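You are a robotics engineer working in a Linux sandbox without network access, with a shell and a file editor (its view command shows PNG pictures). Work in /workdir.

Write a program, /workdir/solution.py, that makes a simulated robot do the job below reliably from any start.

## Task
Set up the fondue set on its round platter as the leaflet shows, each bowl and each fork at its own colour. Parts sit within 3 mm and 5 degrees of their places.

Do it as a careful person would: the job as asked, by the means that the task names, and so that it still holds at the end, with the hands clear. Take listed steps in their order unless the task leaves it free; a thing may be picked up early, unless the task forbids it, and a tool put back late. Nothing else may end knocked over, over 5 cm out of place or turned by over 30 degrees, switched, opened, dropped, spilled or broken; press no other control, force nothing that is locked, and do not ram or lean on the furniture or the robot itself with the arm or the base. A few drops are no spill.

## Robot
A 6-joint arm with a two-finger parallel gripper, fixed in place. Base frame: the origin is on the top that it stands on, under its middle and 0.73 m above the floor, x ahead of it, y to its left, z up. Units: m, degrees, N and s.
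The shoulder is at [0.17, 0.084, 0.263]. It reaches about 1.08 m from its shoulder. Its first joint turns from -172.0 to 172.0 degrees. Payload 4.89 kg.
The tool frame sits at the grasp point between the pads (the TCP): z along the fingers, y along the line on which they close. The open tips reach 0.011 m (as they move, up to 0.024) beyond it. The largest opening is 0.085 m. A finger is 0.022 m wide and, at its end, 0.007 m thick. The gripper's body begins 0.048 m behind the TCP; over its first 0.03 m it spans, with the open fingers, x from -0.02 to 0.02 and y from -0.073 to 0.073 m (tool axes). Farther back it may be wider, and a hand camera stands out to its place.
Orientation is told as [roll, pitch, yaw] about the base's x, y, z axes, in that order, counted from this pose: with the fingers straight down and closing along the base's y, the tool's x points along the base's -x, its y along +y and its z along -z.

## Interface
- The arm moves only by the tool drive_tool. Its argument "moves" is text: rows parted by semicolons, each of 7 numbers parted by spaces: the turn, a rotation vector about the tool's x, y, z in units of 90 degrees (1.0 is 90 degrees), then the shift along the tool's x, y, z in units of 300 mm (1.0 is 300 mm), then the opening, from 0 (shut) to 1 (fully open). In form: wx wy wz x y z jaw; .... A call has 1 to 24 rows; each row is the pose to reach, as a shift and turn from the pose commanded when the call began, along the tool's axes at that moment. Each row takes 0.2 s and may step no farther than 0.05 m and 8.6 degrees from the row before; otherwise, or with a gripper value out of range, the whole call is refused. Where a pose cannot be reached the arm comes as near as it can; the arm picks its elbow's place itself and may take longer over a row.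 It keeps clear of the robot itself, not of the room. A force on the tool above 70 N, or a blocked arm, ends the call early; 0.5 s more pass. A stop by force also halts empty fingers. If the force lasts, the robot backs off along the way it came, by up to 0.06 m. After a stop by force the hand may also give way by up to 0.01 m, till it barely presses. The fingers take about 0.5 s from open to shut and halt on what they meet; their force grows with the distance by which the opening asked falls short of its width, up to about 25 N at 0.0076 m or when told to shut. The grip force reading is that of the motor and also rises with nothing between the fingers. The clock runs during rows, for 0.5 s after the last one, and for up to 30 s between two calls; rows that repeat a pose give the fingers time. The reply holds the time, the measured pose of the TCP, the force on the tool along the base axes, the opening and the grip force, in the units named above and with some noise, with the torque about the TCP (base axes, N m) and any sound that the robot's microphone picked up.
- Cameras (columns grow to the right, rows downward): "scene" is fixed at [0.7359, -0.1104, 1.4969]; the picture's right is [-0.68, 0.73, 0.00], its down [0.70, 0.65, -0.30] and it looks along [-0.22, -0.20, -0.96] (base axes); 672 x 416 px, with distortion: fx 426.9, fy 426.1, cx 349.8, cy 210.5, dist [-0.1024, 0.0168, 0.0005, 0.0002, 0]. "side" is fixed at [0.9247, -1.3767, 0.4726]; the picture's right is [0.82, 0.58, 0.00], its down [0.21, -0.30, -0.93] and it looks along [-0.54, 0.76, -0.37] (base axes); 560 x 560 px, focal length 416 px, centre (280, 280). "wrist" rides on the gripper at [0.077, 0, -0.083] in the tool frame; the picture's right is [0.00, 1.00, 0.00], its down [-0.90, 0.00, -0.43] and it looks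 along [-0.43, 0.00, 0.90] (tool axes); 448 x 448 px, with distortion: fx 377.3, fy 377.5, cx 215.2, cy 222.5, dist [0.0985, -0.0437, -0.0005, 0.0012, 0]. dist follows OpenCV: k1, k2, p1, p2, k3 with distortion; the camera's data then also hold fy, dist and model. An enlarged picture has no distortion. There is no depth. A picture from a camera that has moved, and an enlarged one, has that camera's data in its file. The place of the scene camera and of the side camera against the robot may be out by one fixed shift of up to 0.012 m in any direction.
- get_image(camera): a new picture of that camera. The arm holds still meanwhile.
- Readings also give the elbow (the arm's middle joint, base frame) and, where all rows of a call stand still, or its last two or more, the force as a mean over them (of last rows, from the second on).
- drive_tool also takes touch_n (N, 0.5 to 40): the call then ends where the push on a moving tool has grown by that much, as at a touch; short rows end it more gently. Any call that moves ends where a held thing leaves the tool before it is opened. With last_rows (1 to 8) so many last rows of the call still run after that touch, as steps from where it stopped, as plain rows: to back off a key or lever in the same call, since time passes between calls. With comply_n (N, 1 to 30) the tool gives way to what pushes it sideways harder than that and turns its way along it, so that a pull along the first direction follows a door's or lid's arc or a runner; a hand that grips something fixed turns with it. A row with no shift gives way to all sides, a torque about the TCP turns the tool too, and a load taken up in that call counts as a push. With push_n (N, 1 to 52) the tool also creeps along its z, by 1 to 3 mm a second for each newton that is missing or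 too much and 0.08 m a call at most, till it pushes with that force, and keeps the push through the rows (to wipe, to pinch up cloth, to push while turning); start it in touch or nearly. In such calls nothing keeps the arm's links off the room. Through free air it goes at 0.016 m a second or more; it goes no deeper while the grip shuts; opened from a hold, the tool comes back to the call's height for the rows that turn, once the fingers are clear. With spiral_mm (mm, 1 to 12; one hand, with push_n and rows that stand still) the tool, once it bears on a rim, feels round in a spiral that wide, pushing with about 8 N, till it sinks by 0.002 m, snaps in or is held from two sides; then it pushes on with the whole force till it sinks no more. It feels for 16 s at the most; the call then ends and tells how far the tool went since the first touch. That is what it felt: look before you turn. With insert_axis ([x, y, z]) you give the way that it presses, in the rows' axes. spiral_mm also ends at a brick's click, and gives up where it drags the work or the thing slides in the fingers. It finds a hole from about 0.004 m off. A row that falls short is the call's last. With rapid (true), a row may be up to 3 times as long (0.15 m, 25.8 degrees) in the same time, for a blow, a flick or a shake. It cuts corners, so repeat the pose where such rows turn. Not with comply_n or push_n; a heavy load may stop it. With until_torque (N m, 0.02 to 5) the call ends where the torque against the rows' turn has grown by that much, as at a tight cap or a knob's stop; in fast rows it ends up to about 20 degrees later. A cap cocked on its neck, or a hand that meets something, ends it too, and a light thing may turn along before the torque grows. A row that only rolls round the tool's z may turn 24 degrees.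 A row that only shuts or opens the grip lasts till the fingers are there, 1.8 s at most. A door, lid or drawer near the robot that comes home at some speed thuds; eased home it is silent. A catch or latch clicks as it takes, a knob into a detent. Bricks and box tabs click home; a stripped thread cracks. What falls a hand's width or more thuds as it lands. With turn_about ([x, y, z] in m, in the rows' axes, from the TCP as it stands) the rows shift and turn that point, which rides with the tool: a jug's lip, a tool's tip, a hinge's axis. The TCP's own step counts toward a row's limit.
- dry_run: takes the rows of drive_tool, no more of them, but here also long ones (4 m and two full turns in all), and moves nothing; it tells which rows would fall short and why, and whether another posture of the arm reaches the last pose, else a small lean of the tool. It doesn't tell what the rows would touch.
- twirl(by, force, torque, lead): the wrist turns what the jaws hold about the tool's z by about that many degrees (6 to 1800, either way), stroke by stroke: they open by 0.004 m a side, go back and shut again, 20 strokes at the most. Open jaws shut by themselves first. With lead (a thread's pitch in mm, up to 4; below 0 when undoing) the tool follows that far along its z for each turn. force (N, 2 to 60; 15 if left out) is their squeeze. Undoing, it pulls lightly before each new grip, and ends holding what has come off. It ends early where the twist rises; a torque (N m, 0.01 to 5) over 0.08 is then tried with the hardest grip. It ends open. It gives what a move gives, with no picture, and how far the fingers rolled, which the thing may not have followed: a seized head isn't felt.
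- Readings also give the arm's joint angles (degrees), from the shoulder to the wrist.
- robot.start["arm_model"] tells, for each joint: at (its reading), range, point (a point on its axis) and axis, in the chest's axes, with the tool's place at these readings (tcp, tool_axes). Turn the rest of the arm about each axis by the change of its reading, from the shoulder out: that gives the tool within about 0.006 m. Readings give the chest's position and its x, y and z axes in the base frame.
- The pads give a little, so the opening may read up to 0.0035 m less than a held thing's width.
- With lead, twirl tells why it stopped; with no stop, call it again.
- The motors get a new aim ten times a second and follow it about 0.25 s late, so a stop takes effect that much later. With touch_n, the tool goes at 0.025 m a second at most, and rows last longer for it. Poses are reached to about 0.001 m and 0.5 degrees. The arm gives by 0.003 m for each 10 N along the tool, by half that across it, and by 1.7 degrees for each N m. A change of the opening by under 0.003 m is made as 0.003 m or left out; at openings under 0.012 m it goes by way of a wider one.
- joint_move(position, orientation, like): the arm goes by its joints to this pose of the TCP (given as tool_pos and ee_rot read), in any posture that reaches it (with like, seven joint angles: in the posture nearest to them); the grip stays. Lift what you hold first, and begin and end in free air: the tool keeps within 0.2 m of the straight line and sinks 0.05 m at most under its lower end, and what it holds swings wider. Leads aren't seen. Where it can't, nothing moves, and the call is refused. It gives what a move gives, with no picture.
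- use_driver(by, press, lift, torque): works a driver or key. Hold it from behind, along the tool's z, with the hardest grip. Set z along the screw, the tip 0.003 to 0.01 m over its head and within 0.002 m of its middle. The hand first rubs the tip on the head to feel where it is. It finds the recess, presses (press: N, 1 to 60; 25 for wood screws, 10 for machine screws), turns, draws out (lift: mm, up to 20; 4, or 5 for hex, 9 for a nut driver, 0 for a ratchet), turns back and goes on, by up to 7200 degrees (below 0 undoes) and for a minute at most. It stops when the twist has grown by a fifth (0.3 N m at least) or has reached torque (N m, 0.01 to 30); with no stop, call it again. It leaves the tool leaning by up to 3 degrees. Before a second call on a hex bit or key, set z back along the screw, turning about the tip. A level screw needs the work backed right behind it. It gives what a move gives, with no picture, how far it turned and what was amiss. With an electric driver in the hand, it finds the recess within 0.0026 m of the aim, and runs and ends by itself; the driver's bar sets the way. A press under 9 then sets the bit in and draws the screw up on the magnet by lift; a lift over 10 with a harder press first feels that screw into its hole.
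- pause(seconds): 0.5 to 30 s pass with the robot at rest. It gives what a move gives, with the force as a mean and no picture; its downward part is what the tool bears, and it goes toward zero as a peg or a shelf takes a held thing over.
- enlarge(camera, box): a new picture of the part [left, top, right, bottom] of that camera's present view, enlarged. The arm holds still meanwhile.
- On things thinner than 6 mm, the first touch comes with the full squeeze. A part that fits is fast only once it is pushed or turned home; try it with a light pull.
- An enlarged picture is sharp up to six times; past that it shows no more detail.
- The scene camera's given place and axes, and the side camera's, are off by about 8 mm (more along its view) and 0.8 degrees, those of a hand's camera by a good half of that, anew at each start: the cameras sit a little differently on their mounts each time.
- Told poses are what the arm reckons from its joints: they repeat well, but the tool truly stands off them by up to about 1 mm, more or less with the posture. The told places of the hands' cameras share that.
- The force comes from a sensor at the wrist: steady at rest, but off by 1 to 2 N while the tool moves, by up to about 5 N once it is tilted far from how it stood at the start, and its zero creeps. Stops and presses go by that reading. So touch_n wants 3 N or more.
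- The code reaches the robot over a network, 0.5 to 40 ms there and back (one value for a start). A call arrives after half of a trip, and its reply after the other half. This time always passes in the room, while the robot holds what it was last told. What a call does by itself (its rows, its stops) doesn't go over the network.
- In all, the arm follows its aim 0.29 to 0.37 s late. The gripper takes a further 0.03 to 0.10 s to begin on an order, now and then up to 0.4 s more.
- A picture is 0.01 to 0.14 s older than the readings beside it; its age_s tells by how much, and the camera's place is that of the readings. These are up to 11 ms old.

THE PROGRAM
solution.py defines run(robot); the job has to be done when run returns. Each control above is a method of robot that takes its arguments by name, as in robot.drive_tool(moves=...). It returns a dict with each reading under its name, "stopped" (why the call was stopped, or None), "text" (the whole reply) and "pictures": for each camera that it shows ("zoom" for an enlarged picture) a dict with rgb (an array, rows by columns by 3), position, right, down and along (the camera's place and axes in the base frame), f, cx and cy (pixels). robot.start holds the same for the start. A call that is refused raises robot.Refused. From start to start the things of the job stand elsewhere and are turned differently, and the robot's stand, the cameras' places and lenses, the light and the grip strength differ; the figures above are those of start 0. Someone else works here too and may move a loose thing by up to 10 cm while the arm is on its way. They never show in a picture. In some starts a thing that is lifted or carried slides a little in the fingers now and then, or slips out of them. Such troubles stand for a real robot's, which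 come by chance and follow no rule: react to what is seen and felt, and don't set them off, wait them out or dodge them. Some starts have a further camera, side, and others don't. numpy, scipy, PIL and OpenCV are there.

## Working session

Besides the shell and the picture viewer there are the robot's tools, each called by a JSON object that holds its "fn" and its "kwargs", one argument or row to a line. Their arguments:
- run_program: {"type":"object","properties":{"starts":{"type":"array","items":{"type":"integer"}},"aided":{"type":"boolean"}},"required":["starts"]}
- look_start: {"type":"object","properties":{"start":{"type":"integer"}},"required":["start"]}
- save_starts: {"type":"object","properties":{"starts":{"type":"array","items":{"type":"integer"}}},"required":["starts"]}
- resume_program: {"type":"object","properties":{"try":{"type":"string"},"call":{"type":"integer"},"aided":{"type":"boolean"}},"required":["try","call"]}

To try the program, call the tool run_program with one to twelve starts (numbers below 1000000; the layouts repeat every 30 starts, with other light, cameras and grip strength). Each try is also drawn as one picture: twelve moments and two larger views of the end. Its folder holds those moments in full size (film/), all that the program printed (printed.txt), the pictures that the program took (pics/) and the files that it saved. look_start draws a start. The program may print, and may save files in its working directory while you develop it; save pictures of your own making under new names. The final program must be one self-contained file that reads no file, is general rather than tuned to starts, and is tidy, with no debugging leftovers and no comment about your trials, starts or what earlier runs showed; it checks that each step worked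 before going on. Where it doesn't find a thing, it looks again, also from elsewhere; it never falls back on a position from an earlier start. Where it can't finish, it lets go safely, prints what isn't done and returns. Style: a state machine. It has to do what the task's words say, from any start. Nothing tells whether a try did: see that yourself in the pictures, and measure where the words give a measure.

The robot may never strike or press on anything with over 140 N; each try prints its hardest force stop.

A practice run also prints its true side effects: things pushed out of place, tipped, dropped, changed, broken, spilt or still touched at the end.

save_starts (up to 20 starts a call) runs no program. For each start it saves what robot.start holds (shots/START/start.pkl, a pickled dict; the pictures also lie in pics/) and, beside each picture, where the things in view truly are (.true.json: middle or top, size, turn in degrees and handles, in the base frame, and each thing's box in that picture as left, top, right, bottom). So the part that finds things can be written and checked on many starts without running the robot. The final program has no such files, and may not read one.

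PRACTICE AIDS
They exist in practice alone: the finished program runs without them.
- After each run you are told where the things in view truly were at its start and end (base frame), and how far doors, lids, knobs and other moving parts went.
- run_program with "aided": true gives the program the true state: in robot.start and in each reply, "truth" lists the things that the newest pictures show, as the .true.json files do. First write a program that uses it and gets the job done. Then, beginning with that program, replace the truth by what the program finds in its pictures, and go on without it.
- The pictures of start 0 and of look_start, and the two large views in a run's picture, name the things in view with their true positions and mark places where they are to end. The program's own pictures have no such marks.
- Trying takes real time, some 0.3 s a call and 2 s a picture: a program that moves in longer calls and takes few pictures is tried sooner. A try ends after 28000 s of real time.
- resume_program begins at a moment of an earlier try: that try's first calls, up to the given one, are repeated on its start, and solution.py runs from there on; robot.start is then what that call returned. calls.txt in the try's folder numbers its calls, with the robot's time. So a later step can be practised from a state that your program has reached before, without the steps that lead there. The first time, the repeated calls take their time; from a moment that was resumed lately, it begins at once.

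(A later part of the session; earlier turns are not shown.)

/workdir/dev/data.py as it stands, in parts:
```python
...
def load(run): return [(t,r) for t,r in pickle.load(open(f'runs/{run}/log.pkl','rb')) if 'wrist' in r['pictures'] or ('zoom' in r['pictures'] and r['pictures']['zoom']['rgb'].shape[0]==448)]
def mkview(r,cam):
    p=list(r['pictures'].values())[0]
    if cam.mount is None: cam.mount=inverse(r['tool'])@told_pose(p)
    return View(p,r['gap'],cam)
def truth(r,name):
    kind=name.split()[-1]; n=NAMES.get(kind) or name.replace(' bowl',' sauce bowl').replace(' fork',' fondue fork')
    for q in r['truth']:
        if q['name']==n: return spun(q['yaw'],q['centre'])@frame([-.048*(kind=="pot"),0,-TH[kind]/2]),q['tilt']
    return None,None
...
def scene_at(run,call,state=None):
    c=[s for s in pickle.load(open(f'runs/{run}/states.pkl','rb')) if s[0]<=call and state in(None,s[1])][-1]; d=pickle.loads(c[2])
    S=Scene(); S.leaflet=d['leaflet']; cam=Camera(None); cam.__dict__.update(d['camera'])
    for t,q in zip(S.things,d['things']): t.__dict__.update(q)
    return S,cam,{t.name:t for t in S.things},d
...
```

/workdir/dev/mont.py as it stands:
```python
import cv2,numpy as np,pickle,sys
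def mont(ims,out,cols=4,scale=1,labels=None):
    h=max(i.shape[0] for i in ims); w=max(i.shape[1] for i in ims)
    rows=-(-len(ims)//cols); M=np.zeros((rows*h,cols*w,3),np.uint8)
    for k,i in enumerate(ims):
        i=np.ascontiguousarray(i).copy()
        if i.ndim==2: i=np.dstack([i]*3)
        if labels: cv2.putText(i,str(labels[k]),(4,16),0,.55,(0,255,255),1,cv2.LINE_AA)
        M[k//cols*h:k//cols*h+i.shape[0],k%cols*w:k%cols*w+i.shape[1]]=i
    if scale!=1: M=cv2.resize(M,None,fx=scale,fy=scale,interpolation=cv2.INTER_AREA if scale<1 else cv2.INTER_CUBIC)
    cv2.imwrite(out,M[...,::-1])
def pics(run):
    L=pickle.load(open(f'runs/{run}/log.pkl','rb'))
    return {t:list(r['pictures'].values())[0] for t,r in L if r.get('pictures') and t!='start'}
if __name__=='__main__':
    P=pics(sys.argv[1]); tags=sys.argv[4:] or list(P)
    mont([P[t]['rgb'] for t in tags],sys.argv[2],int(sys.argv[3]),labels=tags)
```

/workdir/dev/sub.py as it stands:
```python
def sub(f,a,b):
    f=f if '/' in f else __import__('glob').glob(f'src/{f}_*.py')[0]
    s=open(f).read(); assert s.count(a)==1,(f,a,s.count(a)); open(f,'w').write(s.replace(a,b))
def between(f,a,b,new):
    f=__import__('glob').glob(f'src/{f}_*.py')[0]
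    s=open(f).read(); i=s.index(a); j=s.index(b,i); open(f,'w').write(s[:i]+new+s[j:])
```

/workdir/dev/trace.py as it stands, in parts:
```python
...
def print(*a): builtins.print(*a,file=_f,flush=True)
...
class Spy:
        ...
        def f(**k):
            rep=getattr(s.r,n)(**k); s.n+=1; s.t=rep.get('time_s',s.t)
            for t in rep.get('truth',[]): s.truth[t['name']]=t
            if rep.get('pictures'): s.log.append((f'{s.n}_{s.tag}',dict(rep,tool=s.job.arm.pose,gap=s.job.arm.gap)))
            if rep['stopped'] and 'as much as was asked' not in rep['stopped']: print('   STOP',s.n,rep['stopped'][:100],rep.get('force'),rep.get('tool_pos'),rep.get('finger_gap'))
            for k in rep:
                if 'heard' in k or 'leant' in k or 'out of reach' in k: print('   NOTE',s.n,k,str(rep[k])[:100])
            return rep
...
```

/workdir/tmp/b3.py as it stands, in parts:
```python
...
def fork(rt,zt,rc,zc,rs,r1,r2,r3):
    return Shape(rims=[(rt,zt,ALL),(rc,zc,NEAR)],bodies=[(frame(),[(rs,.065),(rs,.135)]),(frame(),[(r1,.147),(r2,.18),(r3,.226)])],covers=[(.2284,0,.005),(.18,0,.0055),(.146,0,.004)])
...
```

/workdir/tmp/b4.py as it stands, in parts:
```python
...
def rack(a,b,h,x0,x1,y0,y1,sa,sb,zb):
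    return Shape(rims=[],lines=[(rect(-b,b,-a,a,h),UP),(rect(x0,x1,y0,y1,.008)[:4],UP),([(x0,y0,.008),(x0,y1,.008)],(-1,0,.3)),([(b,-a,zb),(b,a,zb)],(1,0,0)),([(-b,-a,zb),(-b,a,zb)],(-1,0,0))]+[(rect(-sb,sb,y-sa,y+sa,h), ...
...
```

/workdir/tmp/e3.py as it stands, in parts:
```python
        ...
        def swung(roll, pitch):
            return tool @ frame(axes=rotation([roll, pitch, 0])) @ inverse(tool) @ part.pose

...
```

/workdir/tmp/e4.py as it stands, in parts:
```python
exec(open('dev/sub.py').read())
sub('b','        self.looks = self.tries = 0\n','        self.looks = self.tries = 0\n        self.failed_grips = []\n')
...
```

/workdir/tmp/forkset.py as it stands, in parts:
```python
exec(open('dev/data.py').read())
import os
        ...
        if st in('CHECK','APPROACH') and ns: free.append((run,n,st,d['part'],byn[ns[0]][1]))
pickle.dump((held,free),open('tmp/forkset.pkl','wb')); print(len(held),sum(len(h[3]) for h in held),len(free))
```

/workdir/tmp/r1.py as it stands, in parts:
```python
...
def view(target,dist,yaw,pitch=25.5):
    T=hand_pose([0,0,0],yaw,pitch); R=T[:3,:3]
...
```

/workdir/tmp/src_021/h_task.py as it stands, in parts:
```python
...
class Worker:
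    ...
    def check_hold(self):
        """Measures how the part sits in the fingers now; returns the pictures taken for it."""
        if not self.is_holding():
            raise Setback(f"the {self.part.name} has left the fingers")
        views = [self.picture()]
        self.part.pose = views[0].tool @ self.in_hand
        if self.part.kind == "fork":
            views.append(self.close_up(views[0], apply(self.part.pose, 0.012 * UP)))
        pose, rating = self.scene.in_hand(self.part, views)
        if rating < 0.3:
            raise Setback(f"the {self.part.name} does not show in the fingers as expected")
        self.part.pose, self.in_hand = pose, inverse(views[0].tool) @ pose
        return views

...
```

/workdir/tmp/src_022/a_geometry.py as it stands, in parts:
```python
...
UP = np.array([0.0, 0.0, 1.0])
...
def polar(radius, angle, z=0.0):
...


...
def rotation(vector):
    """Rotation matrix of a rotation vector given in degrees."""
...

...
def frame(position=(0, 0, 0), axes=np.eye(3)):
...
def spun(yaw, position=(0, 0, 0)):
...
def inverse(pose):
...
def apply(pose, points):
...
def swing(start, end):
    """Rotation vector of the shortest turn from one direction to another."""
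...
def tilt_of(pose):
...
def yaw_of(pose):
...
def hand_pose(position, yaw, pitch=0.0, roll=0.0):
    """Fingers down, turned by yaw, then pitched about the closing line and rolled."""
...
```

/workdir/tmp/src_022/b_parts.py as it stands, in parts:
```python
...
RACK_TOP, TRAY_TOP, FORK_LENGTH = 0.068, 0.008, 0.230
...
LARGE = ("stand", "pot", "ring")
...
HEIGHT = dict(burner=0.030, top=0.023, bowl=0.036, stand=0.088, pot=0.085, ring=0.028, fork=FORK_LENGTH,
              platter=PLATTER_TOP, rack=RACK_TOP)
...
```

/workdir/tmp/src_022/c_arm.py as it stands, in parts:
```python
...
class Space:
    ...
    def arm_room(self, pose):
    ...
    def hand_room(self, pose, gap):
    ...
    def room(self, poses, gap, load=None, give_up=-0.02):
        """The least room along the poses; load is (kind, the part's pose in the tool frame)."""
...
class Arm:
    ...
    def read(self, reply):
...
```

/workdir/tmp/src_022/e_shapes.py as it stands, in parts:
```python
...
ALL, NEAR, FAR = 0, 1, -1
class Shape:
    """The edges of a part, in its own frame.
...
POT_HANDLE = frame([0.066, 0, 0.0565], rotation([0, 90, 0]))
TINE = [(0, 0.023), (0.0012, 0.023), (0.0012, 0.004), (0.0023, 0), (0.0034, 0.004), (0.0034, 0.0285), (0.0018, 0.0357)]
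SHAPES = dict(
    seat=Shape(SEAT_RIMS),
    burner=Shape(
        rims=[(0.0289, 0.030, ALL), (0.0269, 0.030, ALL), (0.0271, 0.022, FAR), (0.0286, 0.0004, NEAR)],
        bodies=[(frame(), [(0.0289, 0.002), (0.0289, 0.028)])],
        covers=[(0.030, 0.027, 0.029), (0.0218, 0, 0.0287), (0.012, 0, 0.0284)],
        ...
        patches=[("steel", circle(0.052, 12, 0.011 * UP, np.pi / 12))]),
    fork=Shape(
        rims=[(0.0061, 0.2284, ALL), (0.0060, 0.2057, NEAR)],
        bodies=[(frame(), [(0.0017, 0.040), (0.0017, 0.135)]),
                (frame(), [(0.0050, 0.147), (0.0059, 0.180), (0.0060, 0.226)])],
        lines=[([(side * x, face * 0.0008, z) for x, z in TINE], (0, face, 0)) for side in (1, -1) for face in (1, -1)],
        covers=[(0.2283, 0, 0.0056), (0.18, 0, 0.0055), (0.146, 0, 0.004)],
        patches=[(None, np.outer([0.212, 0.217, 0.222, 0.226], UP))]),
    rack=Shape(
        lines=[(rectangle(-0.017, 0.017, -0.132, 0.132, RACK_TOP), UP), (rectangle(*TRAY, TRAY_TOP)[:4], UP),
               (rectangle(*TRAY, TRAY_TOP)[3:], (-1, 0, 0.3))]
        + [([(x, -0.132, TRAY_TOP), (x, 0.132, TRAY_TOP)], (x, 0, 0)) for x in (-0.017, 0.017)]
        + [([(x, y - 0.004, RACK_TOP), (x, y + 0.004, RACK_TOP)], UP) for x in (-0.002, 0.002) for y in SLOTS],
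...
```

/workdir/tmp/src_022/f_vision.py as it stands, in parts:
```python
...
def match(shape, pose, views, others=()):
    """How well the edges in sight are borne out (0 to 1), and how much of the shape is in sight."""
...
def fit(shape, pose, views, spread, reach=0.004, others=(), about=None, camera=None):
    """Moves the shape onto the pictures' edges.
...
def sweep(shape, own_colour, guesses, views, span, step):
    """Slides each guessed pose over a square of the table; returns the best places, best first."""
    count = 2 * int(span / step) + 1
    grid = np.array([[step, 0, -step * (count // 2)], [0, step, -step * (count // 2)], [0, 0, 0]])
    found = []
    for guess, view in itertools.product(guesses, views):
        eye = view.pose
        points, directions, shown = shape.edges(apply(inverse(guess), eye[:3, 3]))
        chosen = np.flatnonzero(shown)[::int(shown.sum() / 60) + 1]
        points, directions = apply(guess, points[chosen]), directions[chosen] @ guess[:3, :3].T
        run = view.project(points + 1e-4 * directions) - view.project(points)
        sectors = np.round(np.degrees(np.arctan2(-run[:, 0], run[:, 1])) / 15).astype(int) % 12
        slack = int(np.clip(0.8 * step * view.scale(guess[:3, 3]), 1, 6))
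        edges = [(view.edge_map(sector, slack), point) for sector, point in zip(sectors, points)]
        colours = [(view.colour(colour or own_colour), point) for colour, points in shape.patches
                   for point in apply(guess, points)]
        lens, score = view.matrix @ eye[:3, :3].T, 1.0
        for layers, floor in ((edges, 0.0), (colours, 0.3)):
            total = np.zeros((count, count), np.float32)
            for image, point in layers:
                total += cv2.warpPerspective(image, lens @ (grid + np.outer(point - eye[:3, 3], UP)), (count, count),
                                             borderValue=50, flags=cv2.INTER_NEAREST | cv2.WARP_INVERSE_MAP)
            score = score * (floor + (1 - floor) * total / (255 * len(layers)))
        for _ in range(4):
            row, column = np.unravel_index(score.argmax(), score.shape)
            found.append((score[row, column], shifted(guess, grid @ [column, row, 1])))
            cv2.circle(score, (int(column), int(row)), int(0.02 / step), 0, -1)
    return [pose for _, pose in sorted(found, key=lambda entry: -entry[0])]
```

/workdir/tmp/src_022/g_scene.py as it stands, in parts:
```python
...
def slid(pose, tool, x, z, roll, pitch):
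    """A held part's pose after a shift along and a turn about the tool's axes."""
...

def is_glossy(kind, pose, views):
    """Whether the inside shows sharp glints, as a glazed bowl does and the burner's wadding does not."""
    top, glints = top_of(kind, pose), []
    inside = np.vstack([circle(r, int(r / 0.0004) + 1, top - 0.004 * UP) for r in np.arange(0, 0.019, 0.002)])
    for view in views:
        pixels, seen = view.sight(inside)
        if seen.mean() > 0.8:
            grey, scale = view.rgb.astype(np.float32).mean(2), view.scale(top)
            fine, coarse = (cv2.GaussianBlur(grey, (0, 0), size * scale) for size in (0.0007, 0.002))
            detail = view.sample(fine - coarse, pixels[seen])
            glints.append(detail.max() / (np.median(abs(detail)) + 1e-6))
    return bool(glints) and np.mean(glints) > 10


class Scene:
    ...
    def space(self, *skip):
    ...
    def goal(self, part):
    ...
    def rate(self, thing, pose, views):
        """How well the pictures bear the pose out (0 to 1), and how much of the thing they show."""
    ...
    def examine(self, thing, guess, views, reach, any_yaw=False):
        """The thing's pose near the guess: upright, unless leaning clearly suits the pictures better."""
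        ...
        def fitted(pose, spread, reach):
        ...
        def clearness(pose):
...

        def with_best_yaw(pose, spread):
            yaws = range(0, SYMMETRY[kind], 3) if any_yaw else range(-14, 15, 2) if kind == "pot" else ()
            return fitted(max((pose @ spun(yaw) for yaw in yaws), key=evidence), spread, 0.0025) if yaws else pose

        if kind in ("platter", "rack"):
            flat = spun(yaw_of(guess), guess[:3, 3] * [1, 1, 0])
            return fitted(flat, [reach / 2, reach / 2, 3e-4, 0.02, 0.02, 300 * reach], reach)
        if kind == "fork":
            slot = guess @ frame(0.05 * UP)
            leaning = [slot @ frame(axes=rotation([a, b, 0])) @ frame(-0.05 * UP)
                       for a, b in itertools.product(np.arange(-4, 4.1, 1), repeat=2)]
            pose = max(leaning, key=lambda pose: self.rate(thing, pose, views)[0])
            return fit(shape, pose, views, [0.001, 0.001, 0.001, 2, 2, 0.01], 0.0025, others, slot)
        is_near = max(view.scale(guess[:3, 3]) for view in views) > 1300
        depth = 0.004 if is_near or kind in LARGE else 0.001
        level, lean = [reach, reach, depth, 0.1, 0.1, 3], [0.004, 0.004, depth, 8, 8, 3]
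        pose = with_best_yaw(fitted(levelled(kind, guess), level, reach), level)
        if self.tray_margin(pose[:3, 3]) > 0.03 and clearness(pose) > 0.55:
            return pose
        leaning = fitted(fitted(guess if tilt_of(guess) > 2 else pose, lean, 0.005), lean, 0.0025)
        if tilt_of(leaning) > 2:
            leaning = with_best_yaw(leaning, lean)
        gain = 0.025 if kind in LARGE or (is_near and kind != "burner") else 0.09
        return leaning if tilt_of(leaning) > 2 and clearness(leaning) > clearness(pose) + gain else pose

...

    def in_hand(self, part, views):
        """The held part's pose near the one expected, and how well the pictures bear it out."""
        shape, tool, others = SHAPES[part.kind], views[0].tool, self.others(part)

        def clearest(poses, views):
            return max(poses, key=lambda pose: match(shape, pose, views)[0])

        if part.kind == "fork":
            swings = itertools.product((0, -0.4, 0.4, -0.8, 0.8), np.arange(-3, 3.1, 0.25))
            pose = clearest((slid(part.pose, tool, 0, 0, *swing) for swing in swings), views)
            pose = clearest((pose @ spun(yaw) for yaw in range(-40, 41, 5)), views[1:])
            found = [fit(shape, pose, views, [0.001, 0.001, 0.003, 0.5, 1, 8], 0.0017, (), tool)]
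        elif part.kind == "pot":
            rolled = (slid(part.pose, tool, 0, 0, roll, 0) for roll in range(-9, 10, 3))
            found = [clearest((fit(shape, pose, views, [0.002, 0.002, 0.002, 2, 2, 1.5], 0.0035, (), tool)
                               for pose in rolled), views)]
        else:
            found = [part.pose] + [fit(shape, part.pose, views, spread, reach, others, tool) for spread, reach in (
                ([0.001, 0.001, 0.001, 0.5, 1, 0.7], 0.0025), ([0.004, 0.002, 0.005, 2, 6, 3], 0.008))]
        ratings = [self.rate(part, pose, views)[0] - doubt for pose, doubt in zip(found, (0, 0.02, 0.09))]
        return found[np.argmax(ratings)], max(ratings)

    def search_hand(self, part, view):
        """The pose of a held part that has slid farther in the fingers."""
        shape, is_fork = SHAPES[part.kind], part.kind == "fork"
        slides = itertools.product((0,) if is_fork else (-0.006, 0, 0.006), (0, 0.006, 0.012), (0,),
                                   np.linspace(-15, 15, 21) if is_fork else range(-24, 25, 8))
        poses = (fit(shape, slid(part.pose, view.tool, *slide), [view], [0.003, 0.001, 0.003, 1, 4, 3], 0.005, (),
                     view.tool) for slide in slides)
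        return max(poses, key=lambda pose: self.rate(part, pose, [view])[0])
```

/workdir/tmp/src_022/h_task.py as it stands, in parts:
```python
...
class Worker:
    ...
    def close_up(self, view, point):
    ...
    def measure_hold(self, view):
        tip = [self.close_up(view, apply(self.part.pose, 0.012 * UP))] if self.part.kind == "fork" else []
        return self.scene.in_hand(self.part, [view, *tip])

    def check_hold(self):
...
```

```bash
cd /workdir && cat > tmp/ed.py <<'E'
exec(open('dev/sub.py').read())
sub('e','''TINE = [(0, 0.023), (0.0012, 0.023), (0.0012, 0.004), (0.0023, 0), (0.0034, 0.004), (0.0034, 0.0285), (0.0018, 0.0357)]
''','''TINE = [(0, 0.023), (0.0012, 0.023), (0.0012, 0.004), (0.0023, 0), (0.0034, 0.004), (0.0034, 0.0285), (0.0018, 0.0357)]
TINES = [([(side * x, face * 0.0008, z) for x, z in TINE], (0, face, 0)) for side in (1, -1) for face in (1, -1)]
HANDLE_RIMS = [(0.0045, 0.2304, ALL), (0.0061, 0.2284, ALL), (0.0060, 0.2057, NEAR), (0.0042, 0.142, NEAR)]
CAP = [(None, np.outer([0.212, 0.217, 0.222, 0.226], UP))]
''')
between('e','    fork=Shape(','    rack=Shape(','''    fork=Shape(
        rims=HANDLE_RIMS,
        bodies=[(frame(), [(0.0017, 0.040), (0.0017, 0.135)]),
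                (frame(), [(0.0050, 0.147), (0.0059, 0.180), (0.0060, 0.226)])],
        lines=TINES,
        covers=[(0.2283, 0, 0.0056), (0.18, 0, 0.0055), (0.146, 0, 0.004)],
        patches=CAP),
    handle=Shape(rims=HANDLE_RIMS, covers=[(0.2283, 0, 0.0056)]),
    cap=Shape(rims=HANDLE_RIMS[:3], bodies=[(frame(), [(0.0060, 0.200), (0.0060, 0.226)])], patches=CAP),
    tines=Shape(lines=TINES, bodies=[(frame(), [(0.0017, 0.040), (0.0017, 0.060)])]),
''')
sub('f','''total / (255 * len(layers)))''','''total / (255 * len(layers) + 1))''')
sub('f','''int(0.02 / step), 0, -1)''','''5, 0, -1)''')
sub('g','''def is_glossy(''','''def swung(pose, pivot, end, place):
    """A fork's pose after a swing about one point of its axis that brings another, its end, toward a place."""
    turn = rotation(swing(apply(pose, end) - apply(pose, pivot), place - apply(pose, pivot)))
    return frame(apply(pose, pivot), turn @ pose[:3, :3]) @ frame(-pivot)


def is_glossy(''')
between('g','''        if kind == "fork":
            slot''','''        is_near''','''        if kind == "fork":
            middle, cap = 0.05 * UP, FORK_LENGTH * UP
            places = sweep(SHAPES["cap"], thing.colour, [guess], views, 0.012 + reach, 0.001)[:3]
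            poses = [guess] + [swung(guess, middle, cap, apply(place, cap)) for place in places]
            return max((fit(shape, pose, views, [0.0015, 0.0015, 0.001, 1, 1, 0.01], 0.0025, others, pose @ frame(cap))
                        for pose in poses), key=lambda pose: self.rate(thing, pose, views)[0])
''')
sub('g','''        if tilt_of(leaning) > 2:
            leaning = with_best_yaw(leaning, lean)
''','''        if is_near and kind not in LARGE and 0.4 < clearness(leaning) < 0.72:
            middle = frame(HEIGHT[kind] / 2 * UP)
            tipped = (pose @ middle @ frame(axes=rotation(polar(16, way))) @ inverse(middle) for way in (0, 90, 180, 270))
            leaning = max([leaning] + [fitted(fitted(start, lean, 0.005), lean, 0.0025) for start in tipped], key=clearness)
        if tilt_of(leaning) > 2:
            leaning = with_best_yaw(leaning, lean)
''')
between('g','    def in_hand(','ZZZ' if 0 else '    def search_hand','''    def in_hand(self, part, view):
        """The held part's pose near the one expected, and how well the picture bears it out."""
        shape, tool, others = SHAPES[part.kind], view.tool, self.others(part)

        def clearest(poses):
            return max(poses, key=lambda pose: match(shape, pose, [view])[0])

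        if part.kind == "pot":
            rolled = (slid(part.pose, tool, 0, 0, roll, 0) for roll in range(-9, 10, 3))
            found = [clearest(fit(shape, pose, [view], [0.002, 0.002, 0.002, 2, 2, 1.5], 0.0035, (), tool)
                              for pose in rolled)]
        else:
            found = [part.pose] + [fit(shape, part.pose, [view], spread, reach, others, tool) for spread, reach in (
                ([0.001, 0.001, 0.001, 0.5, 1, 0.7], 0.0025), ([0.004, 0.002, 0.005, 2, 6, 3], 0.008))]
        if part.kind == "stand":
            found[1] = clearest(fit(shape, part.pose @ spun(yaw), [view], [0.001, 0.001, 0.003, 0.5, 1, 0.7], 0.0025,
                                    others, tool) for yaw in (0, -2, 2, -4, 4, -6, 6))
        ratings = [self.rate(part, pose, [view])[0] - doubt for pose, doubt in zip(found, (0, 0.02, 0.09))]
        return found[np.argmax(ratings)], max(ratings)

    def fork_in_hand(self, fork, view, tip):
        """The same for a fork: its handle tells how deep it sits, a close-up of its tip how it has swung."""
        handle, tines, held = SHAPES["handle"], SHAPES["tines"], 0.22 * UP
        found = [fit(handle, fork.pose @ frame(-depth * UP), [view], [0.001, 0.001, 0.002, 0.01, 1, 0.01], 0.0025, (),
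                     view.tool) for depth in (0, 0.004, 0.008, 0.012)]
        pose = found[np.argmax(np.array([match(handle, pose, [view])[0] for pose in found]) + [0.15, 0, 0, 0])]
        places = sweep(tines, None, [pose @ spun(yaw) for yaw in range(-30, 31, 15)], [tip], 0.018, 0.0004)[:4]
        found = [fit(SHAPES["fork"], swung(frame(pose[:3, 3], place[:3, :3]), held, 0 * UP, place[:3, 3]), [view, tip],
                     [0.0005, 0.0005, 0.0005, 0.3, 0.3, 8], 0.0012, (), view.tool) for place in places]
        return max(((pose, match(tines, pose, [tip])[0]) for pose in found), key=lambda entry: entry[1])

''')
sub('g','''        shape, is_fork = SHAPES[part.kind], part.kind == "fork"
        slides = itertools.product((0,) if is_fork else (-0.006, 0, 0.006), (0, 0.006, 0.012), (0,),
                                   np.linspace(-15, 15, 21) if is_fork else range(-24, 25, 8))
''','''        shape = SHAPES[part.kind]
        if part.kind == "fork":
            poses = (slid(part.pose, view.tool, 0, 0, 0, pitch) for pitch in np.arange(-20, 20, 0.25))
            return max(poses, key=lambda pose: match(shape, pose, [view])[0])
        slides = itertools.product((-0.006, 0, 0.006), (0, 0.006, 0.012), (0,), range(-24, 25, 8))
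''')
sub('h','''        tip = [self.close_up(view, apply(self.part.pose, 0.012 * UP))] if self.part.kind == "fork" else []
        return self.scene.in_hand(self.part, [view, *tip])
''','''        if self.part.kind == "fork":
            return self.scene.fork_in_hand(self.part, view, self.close_up(view, apply(self.part.pose, 0.012 * UP)))
        return self.scene.in_hand(self.part, view)
''')
E
python3 tmp/ed.py && cat > tmp/v1.py <<'E'
exec(open('dev/data.py').read())
held,free=pickle.load(open('tmp/forkset.pkl','rb'))
rows=[];t0=time.time()
for run,n,name,seq in held:
    if run<'022': continue
    S,cam,N,d=scene_at(run,n,'LIFT'); f=N[name]; ih=d['job']['in_hand']; out=[]
    for k,r,z in seq:
        v=mkview(r,cam); f.pose=v.tool@ih
        p,q=S.fork_in_hand(f,v,mkview(z,cam)); new=inverse(v.tool)@p
        e=(apply(p,.115*UP)-apply(truth(r,name)[0],.115*UP))*1000 if truth(r,name)[0] is not None else np.zeros(3)
        dd=apply(inverse(ih),new[:3,3])*1000
        out.append(f"{k}: q{q:.2f} d{dd.round(1)} z{e[2]:.0f}".replace('  ',' ').replace('[ ','[')); ih=new; rows.append((q,*dd))
    print(run[-2:],name[:3],' | '.join(out))
print(time.time()-t0,len(rows))
E
python3 tmp/v1.py 2>&1 | sed 's/np.float64//g' | cut -c1-200
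```

```text
62 pur 335: q0.46 d[0. -0.3 -0.3] z0 | 337: q0.43 d[0. 0. 0.2] z0 | 340: q0.64 d[0. -0.3 0.2] z0 | 343: q0.70 d[-0.  0.2 0.1] z0
62 gre 360: q0.55 d[0.3 -0.2 -0.4] z-1 | 362: q0.53 d[-0.1 -0.  0.1] z-1 | 366: q0.65 d[0.2 0.1 0. ] z-0 | 369: q0.75 d[0. -0.2 -0. ] z-1
62 blu 390: q0.71 d[0.3 -0.7 -0.4] z-0 | 392: q0.70 d[0.1 0. 0.1] z-0 | 395: q0.72 d[0. 0.2 0. ] z-0 | 398: q0.73 d[-0. -0.1 0.1] z-0
62 yel 415: q0.73 d[0.2 -1.1 -0.4] z-1 | 417: q0.72 d[0. -0. 0.] z-1 | 420: q0.75 d[-0. 0. 0.] z-1 | 423: q0.74 d[-0.  0.1 0.1] z-1
62 red 440: q0.73 d[-0.5 -1.6 -0.2] z-0 | 442: q0.72 d[0. 0.2 0.1] z-0 | 445: q0.76 d[0.1 -0.1 0.1] z-0 | 448: q0.65 d[0.1 0.2 0.1] z1
62 whi 465: q0.73 d[0.1 -0.5 -0.6] z-0 | 468: q0.71 d[-0. -0.  0.1] z-0 | 472: q0.79 d[0. 0.1 0. ] z-0 | 475: q0.73 d[0. 0.1 0. ] z-1
62 red 492: q0.61 d[-0.1 2.6 -0. ] z-0 | 494: q0.61 d[0.1 0. 0. ] z-0 | 497: q0.64 d[-0.1 -0.1 -0.2] z0 | 500: q0.73 d[-0.1 0.2 -0.1] z-0
63 gre 357: q0.55 d[1.2 1.3 0.2] z0 | 359: q0.57 d[-0.  0.  0.1] z1 | 362: q0.69 d[0.3 0. -0.1] z1 | 365: q0.76 d[0.1 -0. -0.1] z1
63 yel 382: q0.43 d[1. -0.6 0.5] z1 | 384: q0.43 d[0. 0. 0.2] z1 | 388: q0.51 d[0.8 -0.1 0.8] z2 | 391: q0.67 d[-0.1 0.  0.1] z2
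63 yel 416: q0.53 d[0.6 -1.6 0.2] z-0 | 419: q0.57 d[-0.1 0.1 0.1] z-0 | 422: q0.65 d[0. 0.1 0.1] z-0 | 426: q0.67 d[0.1 -0.1 0.1] z-0 | 433: q0.62 d[1.2 -7.9 -0.5] z-0
65 yel 421: q0.70 d[0.4 -1.3 -0.7] z-0 | 423: q0.68 d[0. -0.1 -0.1] z-0 | 426: q0.70 d[0.1 0.1 0.1] z-0 | 429: q0.65 d[0.1 0. 0. ] z-1
65 red 446: q0.70 d[-0.  0.2 0. ] z0 | 449: q0.72 d[-0. -0.2 0. ] z0 | 453: q0.68 d[0. -0.2 -0.2] z-0 | 456: q0.65 d[-0.  0.2 -0.1] z-1
65 whi 473: q0.73 d[0.8 0.4 -0.1] z-0 | 476: q0.78 d[-0.  0.  0.1] z-0 | 480: q0.79 d[0.2 0.1 0.1] z1 | 483: q0.74 d[0. 0. 0.2] z1
65 blu 500: q0.83 d[-0.1 -1.4 -0.1] z-1 | 502: q0.83 d[-0. 0. 0.] z-1 | 505: q0.79 d[-0.  0.1 0.4] z0 | 508: q0.71 d[-0.  0.2 0.1] z-0
65 gre 525: q0.77 d[0.4 0.5 -0.1] z-0 | 528: q0.76 d[-0. -0. -0.] z-0 | 531: q0.71 d[-0.  0. -0.1] z-0 | 534: q0.67 d[-0.1 0. -0. ] z-1
65 pur 551: q0.68 d[-0.1 -0.4 0.1] z0 | 553: q0.69 d[-0.  0. -0.1] z0 | 556: q0.53 d[-0.2 0.1 -0.1] z0 | 559: q0.58 d[0.1 0.3 -0.1] z0
68 whi 430: q0.38 d[0.3 -3.9 0.3] z0 | 432: q0.38 d[-0.3 4.1 -0.1] z0 | 435: q0.48 d[-0.2 0.2 0.2] z0 | 438: q0.67 d[-0.1 0.2 0.1] z0
68 gre 455: q0.63 d[0.3 0.8 -0.2] z0 | 457: q0.67 d[0. 0. 0.1] z1 | 460: q0.60 d[-0. -0.2 -0. ] z1 | 463: q0.74 d[-0.  0.2 0.1] z1
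68 gre 492: q0.72 d[-0.1 1.4 0.5] z0 | 494: q0.73 d[0.1 0.1 0.1] z1 | 497: q0.74 d[0. -0.1 -0. ] z1 | 500: q0.69 d[0.1 0.3 0.1] z1
68 red 517: q0.65 d[-0.2 0.1 0.1] z0 | 519: q0.64 d[0. 0. 0.1] z0 | 522: q0.60 d[0. 0.3 0.1] z0 | 525: q0.65 d[0.1 -0.6 0.1] z0
68 pur 542: q0.73 d[0.3 0.8 0. ] z0 | 544: q0.71 d[-0. -0.1 -0. ] z0 | 547: q0.65 d[0.2 -0.1 -0.1] z0 | 550: q0.76 d[0.  0.2 -0. ] z0
68 red 567: q0.52 d[0.1 2.1 0.2] z0 | 569: q0.55 d[-0.2 -0.2 -0. ] z0 | 572: q0.64 d[0.1 -0. -0.1] z-0 | 575: q0.72 d[0.  0.1 -0. ] z0
68 blu 592: q0.51 d[0.9 1.1 0.2] z1 | 595: q0.48 d[-0.  0.8 0.1] z1 | 599: q0.65 d[-0. -1.1 0.3] z1 | 602: q0.83 d[0.1 -0.3 0.1] z1
68 yel 619: q0.81 d[0.1 1.1 0.2] z-0 | 621: q0.82 d[-0. -0.1 -0.1] z-0 | 624: q0.71 d[-0. -0.  0.1] z0 | 627: q0.72 d[-0.  0.1 0.1] z0
69 blu 357: q0.53 d[-1.3 -1.  0.3] z1 | 359: q0.52 d[-0. -0.1 0.2] z1 | 362: q0.75 d[-0.2 -0.  0. ] z-0 | 365: q0.79 d[-0.1 0.1 0.1] z-0
69 yel 382: q0.68 d[-0.2 0.2 -0.2] z-0 | 384: q0.68 d[-0.  0.  0.1] z-0 | 387: q0.55 d[-0.1 -0.1 0. ] z-0 | 390: q0.77 d[-0.2 -0.  0. ] z-0
69 pur 407: q0.64 d[-0.3 -0.2 0.2] z0 | 409: q0.65 d[-0. -0.  0.2] z0 | 412: q0.70 d[-0.2 -0.  0.2] z0 | 415: q0.77 d[-0.1 0.  0.1] z0
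69 gre 432: q0.47 d[-1.1 -0.7 -0. ] z-0 | 435: q0.48 d[-0. -0.  0.1] z-0 | 439: q0.74 d[-0.2 0.1 -0.1] z-0 | 442: q0.80 d[-0. -0.1 -0. ] z-0
69 red 459: q0.63 d[-0.2 -0.2 -0. ] z0 | 461: q0.61 d[0. -0.  0.2] z0 | 464: q0.65 d[-0.1 -0.1 0.1] z0 | 467: q0.76 d[-0.1 0.1 0.1] z0
69 whi 484: q0.58 d[-0.6 0.6 0.2] z0 | 486: q0.62 d[0. -0.3 0.1] z0 | 489: q0.61 d[-0.3 -0.1 -0.1] z-0 | 493: q0.78 d[-0.1 0.2 -0.1] z-0
71 red 343: q0.45 d[0.1 -0.1 -0.1] z-0 | 345: q0.41 d[0. -0.1 0.2] z0 | 348: q0.79 d[-0.  0.1 0.1] z-0 | 351: q0.73 d[-0.1 -0.1 0.1] z-0
71 pur 368: q0.53 d[-0.4 -0.3 0.2] z0 | 370: q0.58 d[-0. -0.1 0.2] z0 | 373: q0.71 d[0.1 0. 0.2] z0 | 376: q0.75 d[-0. -0.  0.2] z0
71 gre 393: q0.60 d[0.6 -0.1 -0.6] z-1 | 396: q0.59 d[0. 0. 0.] z-1 | 400: q0.73 d[-0. 0. -0.] z-1 | 403: q0.79 d[0. -0.2 -0. ] z-1
71 yel 420: q0.37 d[0.5 -0.4 -0.3] z-1 | 422: q0.36 d[-0.  0.1 0.2] z0 | 425: q0.63 d[0.1 0.1 -0. ] z-1 | 428: q0.70 d[-0. -0.1 0.1] z-1
71 yel 453: q0.77 d[-0.  0.5 -0.8] z-1 | 455: q0.75 d[-0. -0. -0.1] z-1 | 458: q0.76 d[-0. -0.1 0.1] z-1 | 461: q0.71 d[-0. 0. -0.] z-1
71 whi 478: q0.55 d[0.5 1. -0. ] z0 | 481: q0.62 d[-0.3 -0.6 0.2] z0 | 485: q0.86 d[0.1 -0.5 0.2] z0 | 488: q0.76 d[0. 0.2 0.1] z0
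71 blu 505: q0.74 d[-0.3 -0.6 -0.1] z-1 | 507: q0.77 d[-0.  0.1 -0. ] z-1 | 510: q0.75 d[-0.1 0.2 0.2] z-0 | 513: q0.77 d[-0.1 0.1 -0. ] z-1
71 whi 530: q0.80 d[0.5 -2.4 -0.6] z-0 | 532: q0.80 d[0.1 0.1 0. ] z-0 | 535: q0.75 d[0.1 -0.1 -0.1] z-1 | 538: q0.83 d[0.1 0. 0. ] z-0
20.406503915786743 153
```

```bash
cd /workdir && cat > tmp/v2.py <<'E'
exec(open('dev/data.py').read())
held,free=pickle.load(open('tmp/forkset.pkl','rb'))
t0=time.time(); rows=[]
for run,n,st,name,r in free:
    if run<'022' or 'wrist' not in r['pictures']: continue
    S,cam,N,d=scene_at(run,n,st); f=N[name]; v=mkview(r,cam)
    p=S.examine(f,f.pose,[v],.0035); q=S.rate(f,p,[v]); T,tl=truth(r,name)
    e=(apply(p,.115*UP)-apply(T,.115*UP))*1000 if T is not None else np.zeros(3)
    rows.append((q[0],*e,tilt_of(p)-(tl or 0)))
    if st=='CHECK' or q[0]<.55: print(run[-2:],n,st[:3],name[:3],np.round(q,2),e.round(1),round(tilt_of(p),1),tl,(apply(inverse(S.goal(f)),apply(p,.115*UP))[:2]*1000).round(1) if st=='CHECK' else '')
print(time.time()-t0,len(rows),np.mean(rows,0),np.std(rows,0))
E
python3 tmp/v2.py 2>&1 | sed 's/np.float64//g' | cut -c1-200
```

```text
62 350 CHE pur [0.55 0.66] [0. 0. 0.] 0.4 None [-0.4  3.5]
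62 376 CHE gre [0.62 0.67] [2.4 1.2 0. ] 1.4 1 [-0.3  1.2]
62 377 APP blu [0.51 0.65] [-0.  -1.  -0.3] 2.0 1 
62 405 CHE blu [0.72 0.65] [ 0.2  0.6 -0.1] 0.9 1 [-0.4  3.2]
62 430 CHE yel [0.63 0.67] [0.6 0.5 0.1] 0.8 1 [-0.5  2.6]
62 455 CHE red [0.55 0.62] [ 1.3  0.8 -0.2] 4.1 4 [-0.5  5.2]
62 482 CHE whi [0.71 0.67] [-0.1  0.4 -0. ] 1.1 1 [-0.   2.9]
62 507 CHE red [0.66 0.66] [-0.1  0.5 -0.9] 0.2 1 [-1.5  2.8]
63 372 CHE gre [0.52 0.65] [1.7 0.9 0.1] 1.5 1 [0.6 1.8]
63 373 APP yel [0.49 0.65] [0.2 0.8 0.3] 1.4 1 
63 398 CHE yel [0.45 0.66] [ 1.1  1.  -0.1] 1.5 1 [0.6 2.7]
65 436 CHE yel [0.54 0.66] [ 0.5  0.3 -0. ] 1.2 1 [-0.5  2. ]
65 463 CHE red [0.56 0.65] [ 0.6  1.  -0. ] 1.2 1 [0.3 2.2]
65 464 APP whi [0.46 0.67] [-1.9  1.3  0.1] 0.4 0 
65 490 CHE whi [0.54 0.65] [0.3 1.6 0. ] 1.1 1 [-0.   2.7]
65 515 CHE blu [0.68 0.67] [ 0.6  1.4 -0.1] 1.3 1 [0.2 2.2]
65 541 CHE gre [0.63 0.65] [ 0.1  0.9 -0.1] 1.3 1 [-0.3  2.3]
65 566 CHE pur [0.56 0.66] [0. 0. 0.] 1.1 None [0.  2.5]
68 421 APP whi [0.48 0.65] [ 1.2 -1.5  0.4] 0.7 1 
68 445 CHE whi [0.46 1.  ] [ 9.6  0.6 -0.2] 4.9 1 [ 0.4 -6. ]
68 470 CHE gre [0.43 0.65] [ 1.9 -0.2  0.1] 1.8 1 [1.2 1.1]
68 507 CHE gre [0.68 0.66] [ 1.3 -0.6 -0. ] 1.1 1 [0.8 2.1]
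68 508 APP red [0.49 0.67] [-0.4  0.   0.3] 1.7 1 
68 532 CHE red [0.46 0.63] [ 1.9 -0.6 -0. ] 2.5 2 [-0.6  3.4]
68 557 CHE pur [0.64 0.66] [0. 0. 0.] 0.1 None [0.2 3. ]
68 582 CHE red [0.58 0.67] [ 1.  -0.2  0.1] 0.7 1 [-0.2  2.1]
68 583 APP blu [0.49 0.67] [-0.4 -0.8  0.4] 1.3 1 
68 609 CHE blu [0.61 0.64] [0.9 0.  0.1] 0.7 1 [-0.   2.4]
68 634 CHE yel [0.63 0.67] [ 0.5 -0.8  0.1] 0.8 1 [-0.3  2.6]
69 348 APP blu [0.53 0.66] [ 1.9 -1.3 -0.4] 0.8 1 
69 372 CHE blu [0.56 0.65] [ 3.  -0.7 -0.6] 2.7 1 [0.4 0.8]
69 397 CHE yel [0.59 0.68] [-0.6 -1.6  0.9] 0.2 1 [0.  4.5]
69 398 APP pur [0.54 0.66] [0. 0. 0.] 1.0 None 
69 422 CHE pur [0.58 0.66] [0. 0. 0.] 0.6 None [0.3 2.9]
69 449 CHE gre [0.64 0.66] [ 1.6 -1.7  0.1] 1.4 1 [-0.1  2.6]
69 474 CHE red [0.57 0.65] [ 1.6 -1.8 -0. ] 1.4 1 [-0.2  2. ]
69 500 CHE whi [0.64 0.67] [ 0.9 -1.3 -0.1] 1.5 1 [0.1 2.9]
71 358 CHE red [0.59 0.66] [ 0.5 -0.   0.4] 0.5 1 [0.7 3.2]
71 359 APP pur [0.54 0.65] [0. 0. 0.] 2.1 None 
71 383 CHE pur [0.57 0.66] [0. 0. 0.] 0.6 None [-0.5  2.5]
71 410 CHE gre [0.62 0.68] [ 0.6 -0.4  0.1] 0.7 1 [-0.2  2.7]
71 411 APP yel [0.49 0.65] [ 1.4  0.  -0.4] 1.3 1 
71 435 CHE yel [0.44 0.66] [ 2.2  0.5 -0.1] 1.7 1 [-0.1  2.2]
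71 468 CHE yel [0.66 0.66] [ 1.4 -0.1  0.1] 0.9 1 [-0.3  2.1]
71 469 APP whi [0.55 0.67] [-0.7  0.  -0.2] 1.3 1 
71 495 CHE whi [0.65 0.68] [-0.1  0.2 -0.2] 4.9 5 [ 0.  -5.7]
71 520 CHE blu [0.68 0.66] [ 0.4  0.6 -0.1] 0.8 1 [0.2 3.4]
71 545 CHE whi [0.66 0.66] [ 1.   0.2 -0.1] 0.8 1 [-0.4  2.9]
10.173273086547852 75 [0.6  0.56 0.08 0.   0.38] [0.08 1.44 0.81 0.32 0.71]
```

```bash
cd /workdir && awk '$1>=720' runs/022_start63/trace.txt | grep "^ *[0-9]" | sed -n 1,42p | cut -c1-170; cat > tmp/v2.py <<'E'
exec(open('dev/data.py').read())
S,cam,N,d=scene_at('022_start63',946,'RETURN_RACK')
print(S.rack.pose[:3,3],yaw_of(S.rack.pose),d['job']['pulled'],d['aim'][:3,3],S.space().room([d['aim']],.07))
p=S.rack.pose@hand_pose((.09,0,.10),0,65); sp=S.space(); print(sp.arm_room(p),sp.hand_room(p,.072))
for t in S.things: print(t.name,(t.position*1000).round(),round(tilt_of(t.pose)),t.placed,end='; ')
E
python3 tmp/v2.py
```

```text
 720 CARRY     cpu 0.5 yellow fork [ 318.7 -342.8  102.4] t1.1 gap 11.6 [vs truth [-17.5 -24.4 -24.6] y0.0 t17] lean [ 26. -28.] yaw -146
 725 INSERT    cpu 0.8 yellow fork [ 317.8 -343.3   89.3] t1.3 gap 12.0 [vs truth [-28.8  38.5 -30.8] y0.0 t29]
 742 RECOVER   cpu 0.0 yellow fork [ 329.3 -335.3   22. ] t0.0 gap 24.8 [vs truth [-15.7  53.7 107. ] y0.0 t92]
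 747 SURVEY    cpu 2.2 doubt: rack, yellow fork
 752 SURVEY    cpu 0.2 doubt: yellow fork
 756 SURVEY    cpu 4.8 doubt: yellow fork
 760 SURVEY    cpu 5.0 doubt: yellow fork
 764 SURVEY    cpu 2.9 doubt: 
 769 SURVEY    cpu 0.0 doubt: 
 769 CHOOSE    cpu 1.0 ring [ 321.6 -468.   186.6] t5.5 gap 24.8 [vs truth [0.4 1.4 1.5] y23.0 t5]
 769 APPROACH  cpu 1.6 ring [ 321.6 -468.3  186.1] t5.1 gap 72.4 [vs truth [0.5 1.2 1. ] y0.8 t5] lean [ 2. -5.] yaw -36
 776 GRASP     cpu 0.4 ring [ 321.7 -468.3  186. ] t5.2 gap 56.8 [vs truth [ 0.5  1.2 -0. ] y-0.2 t5]
 780 LIFT      cpu 0.1 ring [ 321.8 -468.9  231.2] t5.4 gap 56.8 [vs truth [0.6 1.7 0.1] y-0.1 t5]
 782 CARRY     cpu 0.3 ring [ 321.  -468.   260.7] t0.2 gap 56.8 [vs truth [1.  1.1 0.7] y0.2 t1] lean [-0.  0.] yaw -11
 785 LOWER     cpu 1.1 ring [ 321.7 -468.4  189.7] t2.0 gap 56.4 [vs truth [1.2 1.6 0.7] y0.4 t3] err [1.1 8.6 2.  0. ] placed False
 804 RELEASE   cpu 0.0 ring [ 321.7 -468.4  189.7] t2.0 gap 72.8 [vs truth [0.2 1.6 4.7] y-0.6 t5]
 806 CHECK     cpu 0.3 ring [ 322.5 -468.1  186.2] t5.2 gap 72.8 [vs truth [0.4 1.4 1.2] y0.0 t5] err [1.  5.1 5.2 0. ] placed False
 810 CHOOSE    cpu 0.7 ring [ 322.5 -468.1  186.2] t5.2 gap 72.8 [vs truth [0.4 1.4 1.2] y0.0 t5]
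 810 APPROACH  cpu 1.2 ring [ 322.2 -468.2  186.3] t4.8 gap 72.8 [vs truth [0.1 1.4 1.2] y-0.1 t5] lean [ 2. -5.] yaw -34
 817 GRASP     cpu 0.3 ring [ 322.3 -468.2  186.1] t5.2 gap 57.5 [vs truth [1.1 1.4 1.1] y-0.1 t5]
 821 LIFT      cpu 0.1 ring [ 322.2 -468.5  230.9] t5.4 gap 57.5 [vs truth [0.9 1.1 0.9] y-0.1 t5]
 823 CARRY     cpu 0.2 ring [ 321.1 -468.7  261.3] t0.2 gap 57.5 [vs truth [1.1 1.3 0.3] y0.0 t1] lean [0. 1.] yaw -35
 826 LOWER     cpu 1.2 ring [ 320.  -469.4  206.3] t0.4 gap 57.5 [vs truth [0.9 1.7 0.3] y-0.3 t1] err [ 0.8 25.2  0.4  0. ] placed False
 847 RECOVER   cpu 0.0 ring [ 320.  -469.4  206.3] t0.4 gap 57.5 [vs truth [ -0.1   0.7 -29.7] y-0.3 t1]
 849 CARRY     cpu 0.2 ring [ 320.4 -468.9  261.1] t0.2 gap 57.5 [vs truth [0.4 1.1 0.1] y0.2 t1] lean [2. 4.] yaw -36
 852 LOWER     cpu 1.1 ring [ 319.7 -468.8  207.3] t0.3 gap 57.5 [vs truth [0.7 1.1 0.3] y0.0 t0] err [ 0.7 26.2  0.3  0. ] placed False
 873 RECOVER   cpu 0.0 ring [ 319.7 -468.8  207.3] t0.3 gap 57.5 [vs truth [ -0.3   0.1 -29.7] y0.0 t0]
 875 CARRY     cpu 0.2 ring [ 319.8 -469.5  261. ] t0.2 gap 57.5 [vs truth [0.9 1.6 1. ] y0.0 t0] lean [3. 7.] yaw -36
 878 LOWER     cpu 1.2 ring [ 320.4 -468.8  207.2] t0.2 gap 57.5 [vs truth [0.4 1.3 0.2] y-0.1 t0] err [ 0.1 26.1  0.2  0. ] placed False
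 899 RECOVER   cpu 0.0 ring [ 320.4 -468.8  207.2] t0.2 gap 57.5 [vs truth [ -0.6   1.3 -28.8] y-0.1 t0]
 901 CARRY     cpu 0.2 ring [ 320.2 -468.5  261.4] t0.3 gap 57.5 [vs truth [0.3 1.5 0.4] y0.3 t0] lean [4. 7.] yaw -36
 904 LOWER     cpu 1.2 ring [ 321.3 -468.6  206.9] t0.9 gap 57.5 [vs truth [1.  1.4 0.9] y0.4 t1] err [ 0.9 25.8  0.9  0. ] placed False
 925 RECOVER   cpu 0.0 ring [ 321.3 -468.6  206.9] t0.9 gap 57.5 [vs truth [  1.    1.4 -29.1] y0.4 t1]
 927 CARRY     cpu 0.2 ring [ 322.5 -468.3  266.5] t5.2 gap 57.5 [vs truth [0.3 1.3 0.5] y-0.0 t5] lean [6. 3.] yaw -36
 930 LOWER     cpu 0.2 ring [ 322.7 -468.5  186.2] t5.3 gap 57.5 [vs truth [0.5 1.1 0.1] y-0.0 t5]
 935 RELEASE   cpu 0.0 ring [ 322.7 -468.5  186.2] t5.3 gap 72.8 [vs truth [0.5 1.1 0.1] y-0.0 t5]
 937 CHECK     cpu 0.2 ring [ 322.6 -468.3  186.6] t5.2 gap 72.8 [vs truth [0.5 1.2 0.6] y0.3 t5]
 941 CHOOSE    cpu 0.0 
 941 RETURN_RACK cpu 0.1 rack [ 384. -146.    0.] yaw -0.9 pulled 0.147
 943 RECOVER   cpu 0.0 
 946 RETURN_RACK cpu 0.1 rack [ 384. -146.    0.] yaw -0.9 pulled 0.147
 948 RECOVER   cpu 0.0 
[ 0.38 -0.15  0.  ] -0.9315567063645158 0.14725892052832992 [ 0.57 -0.15  0.36] 0.16699999999999998
-0.010607499696020671 0.039384007026860464
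platter [ 320. -468.    0.] 0 False; rack [ 384. -146.    0.] 0 False; burner [ 321. -469.   23.] 0 True; top [ 321. -469.   46.] 0 True; red bowl [ 212. -471.   23.] 0 True; purple bowl [ 269. -563.   23.] 0 True; white bowl [ 376. -560.   23.] 0 True; blue bowl [ 428. -466.   22.] 0 True; yellow bowl [ 265. -377.   24.] 0 True; green bowl [ 373. -374.   23.] 0 True; stand [ 320. -468.   23.] 0 True; pot [ 320. -469.  104.] 0 True; ring [ 323. -468.  187.] 5 False; red fork [ 384. -166.    8.] 0 False; purple fork [ 383. -206.    8.] 0 False; white fork [ 385. -126.    8.] 0 False; blue fork [385. -86.   8.] 0 False; yellow fork [ 547. -276.    8.] 5 False; green fork [ 425. -402.   23.] 5 False; 
```

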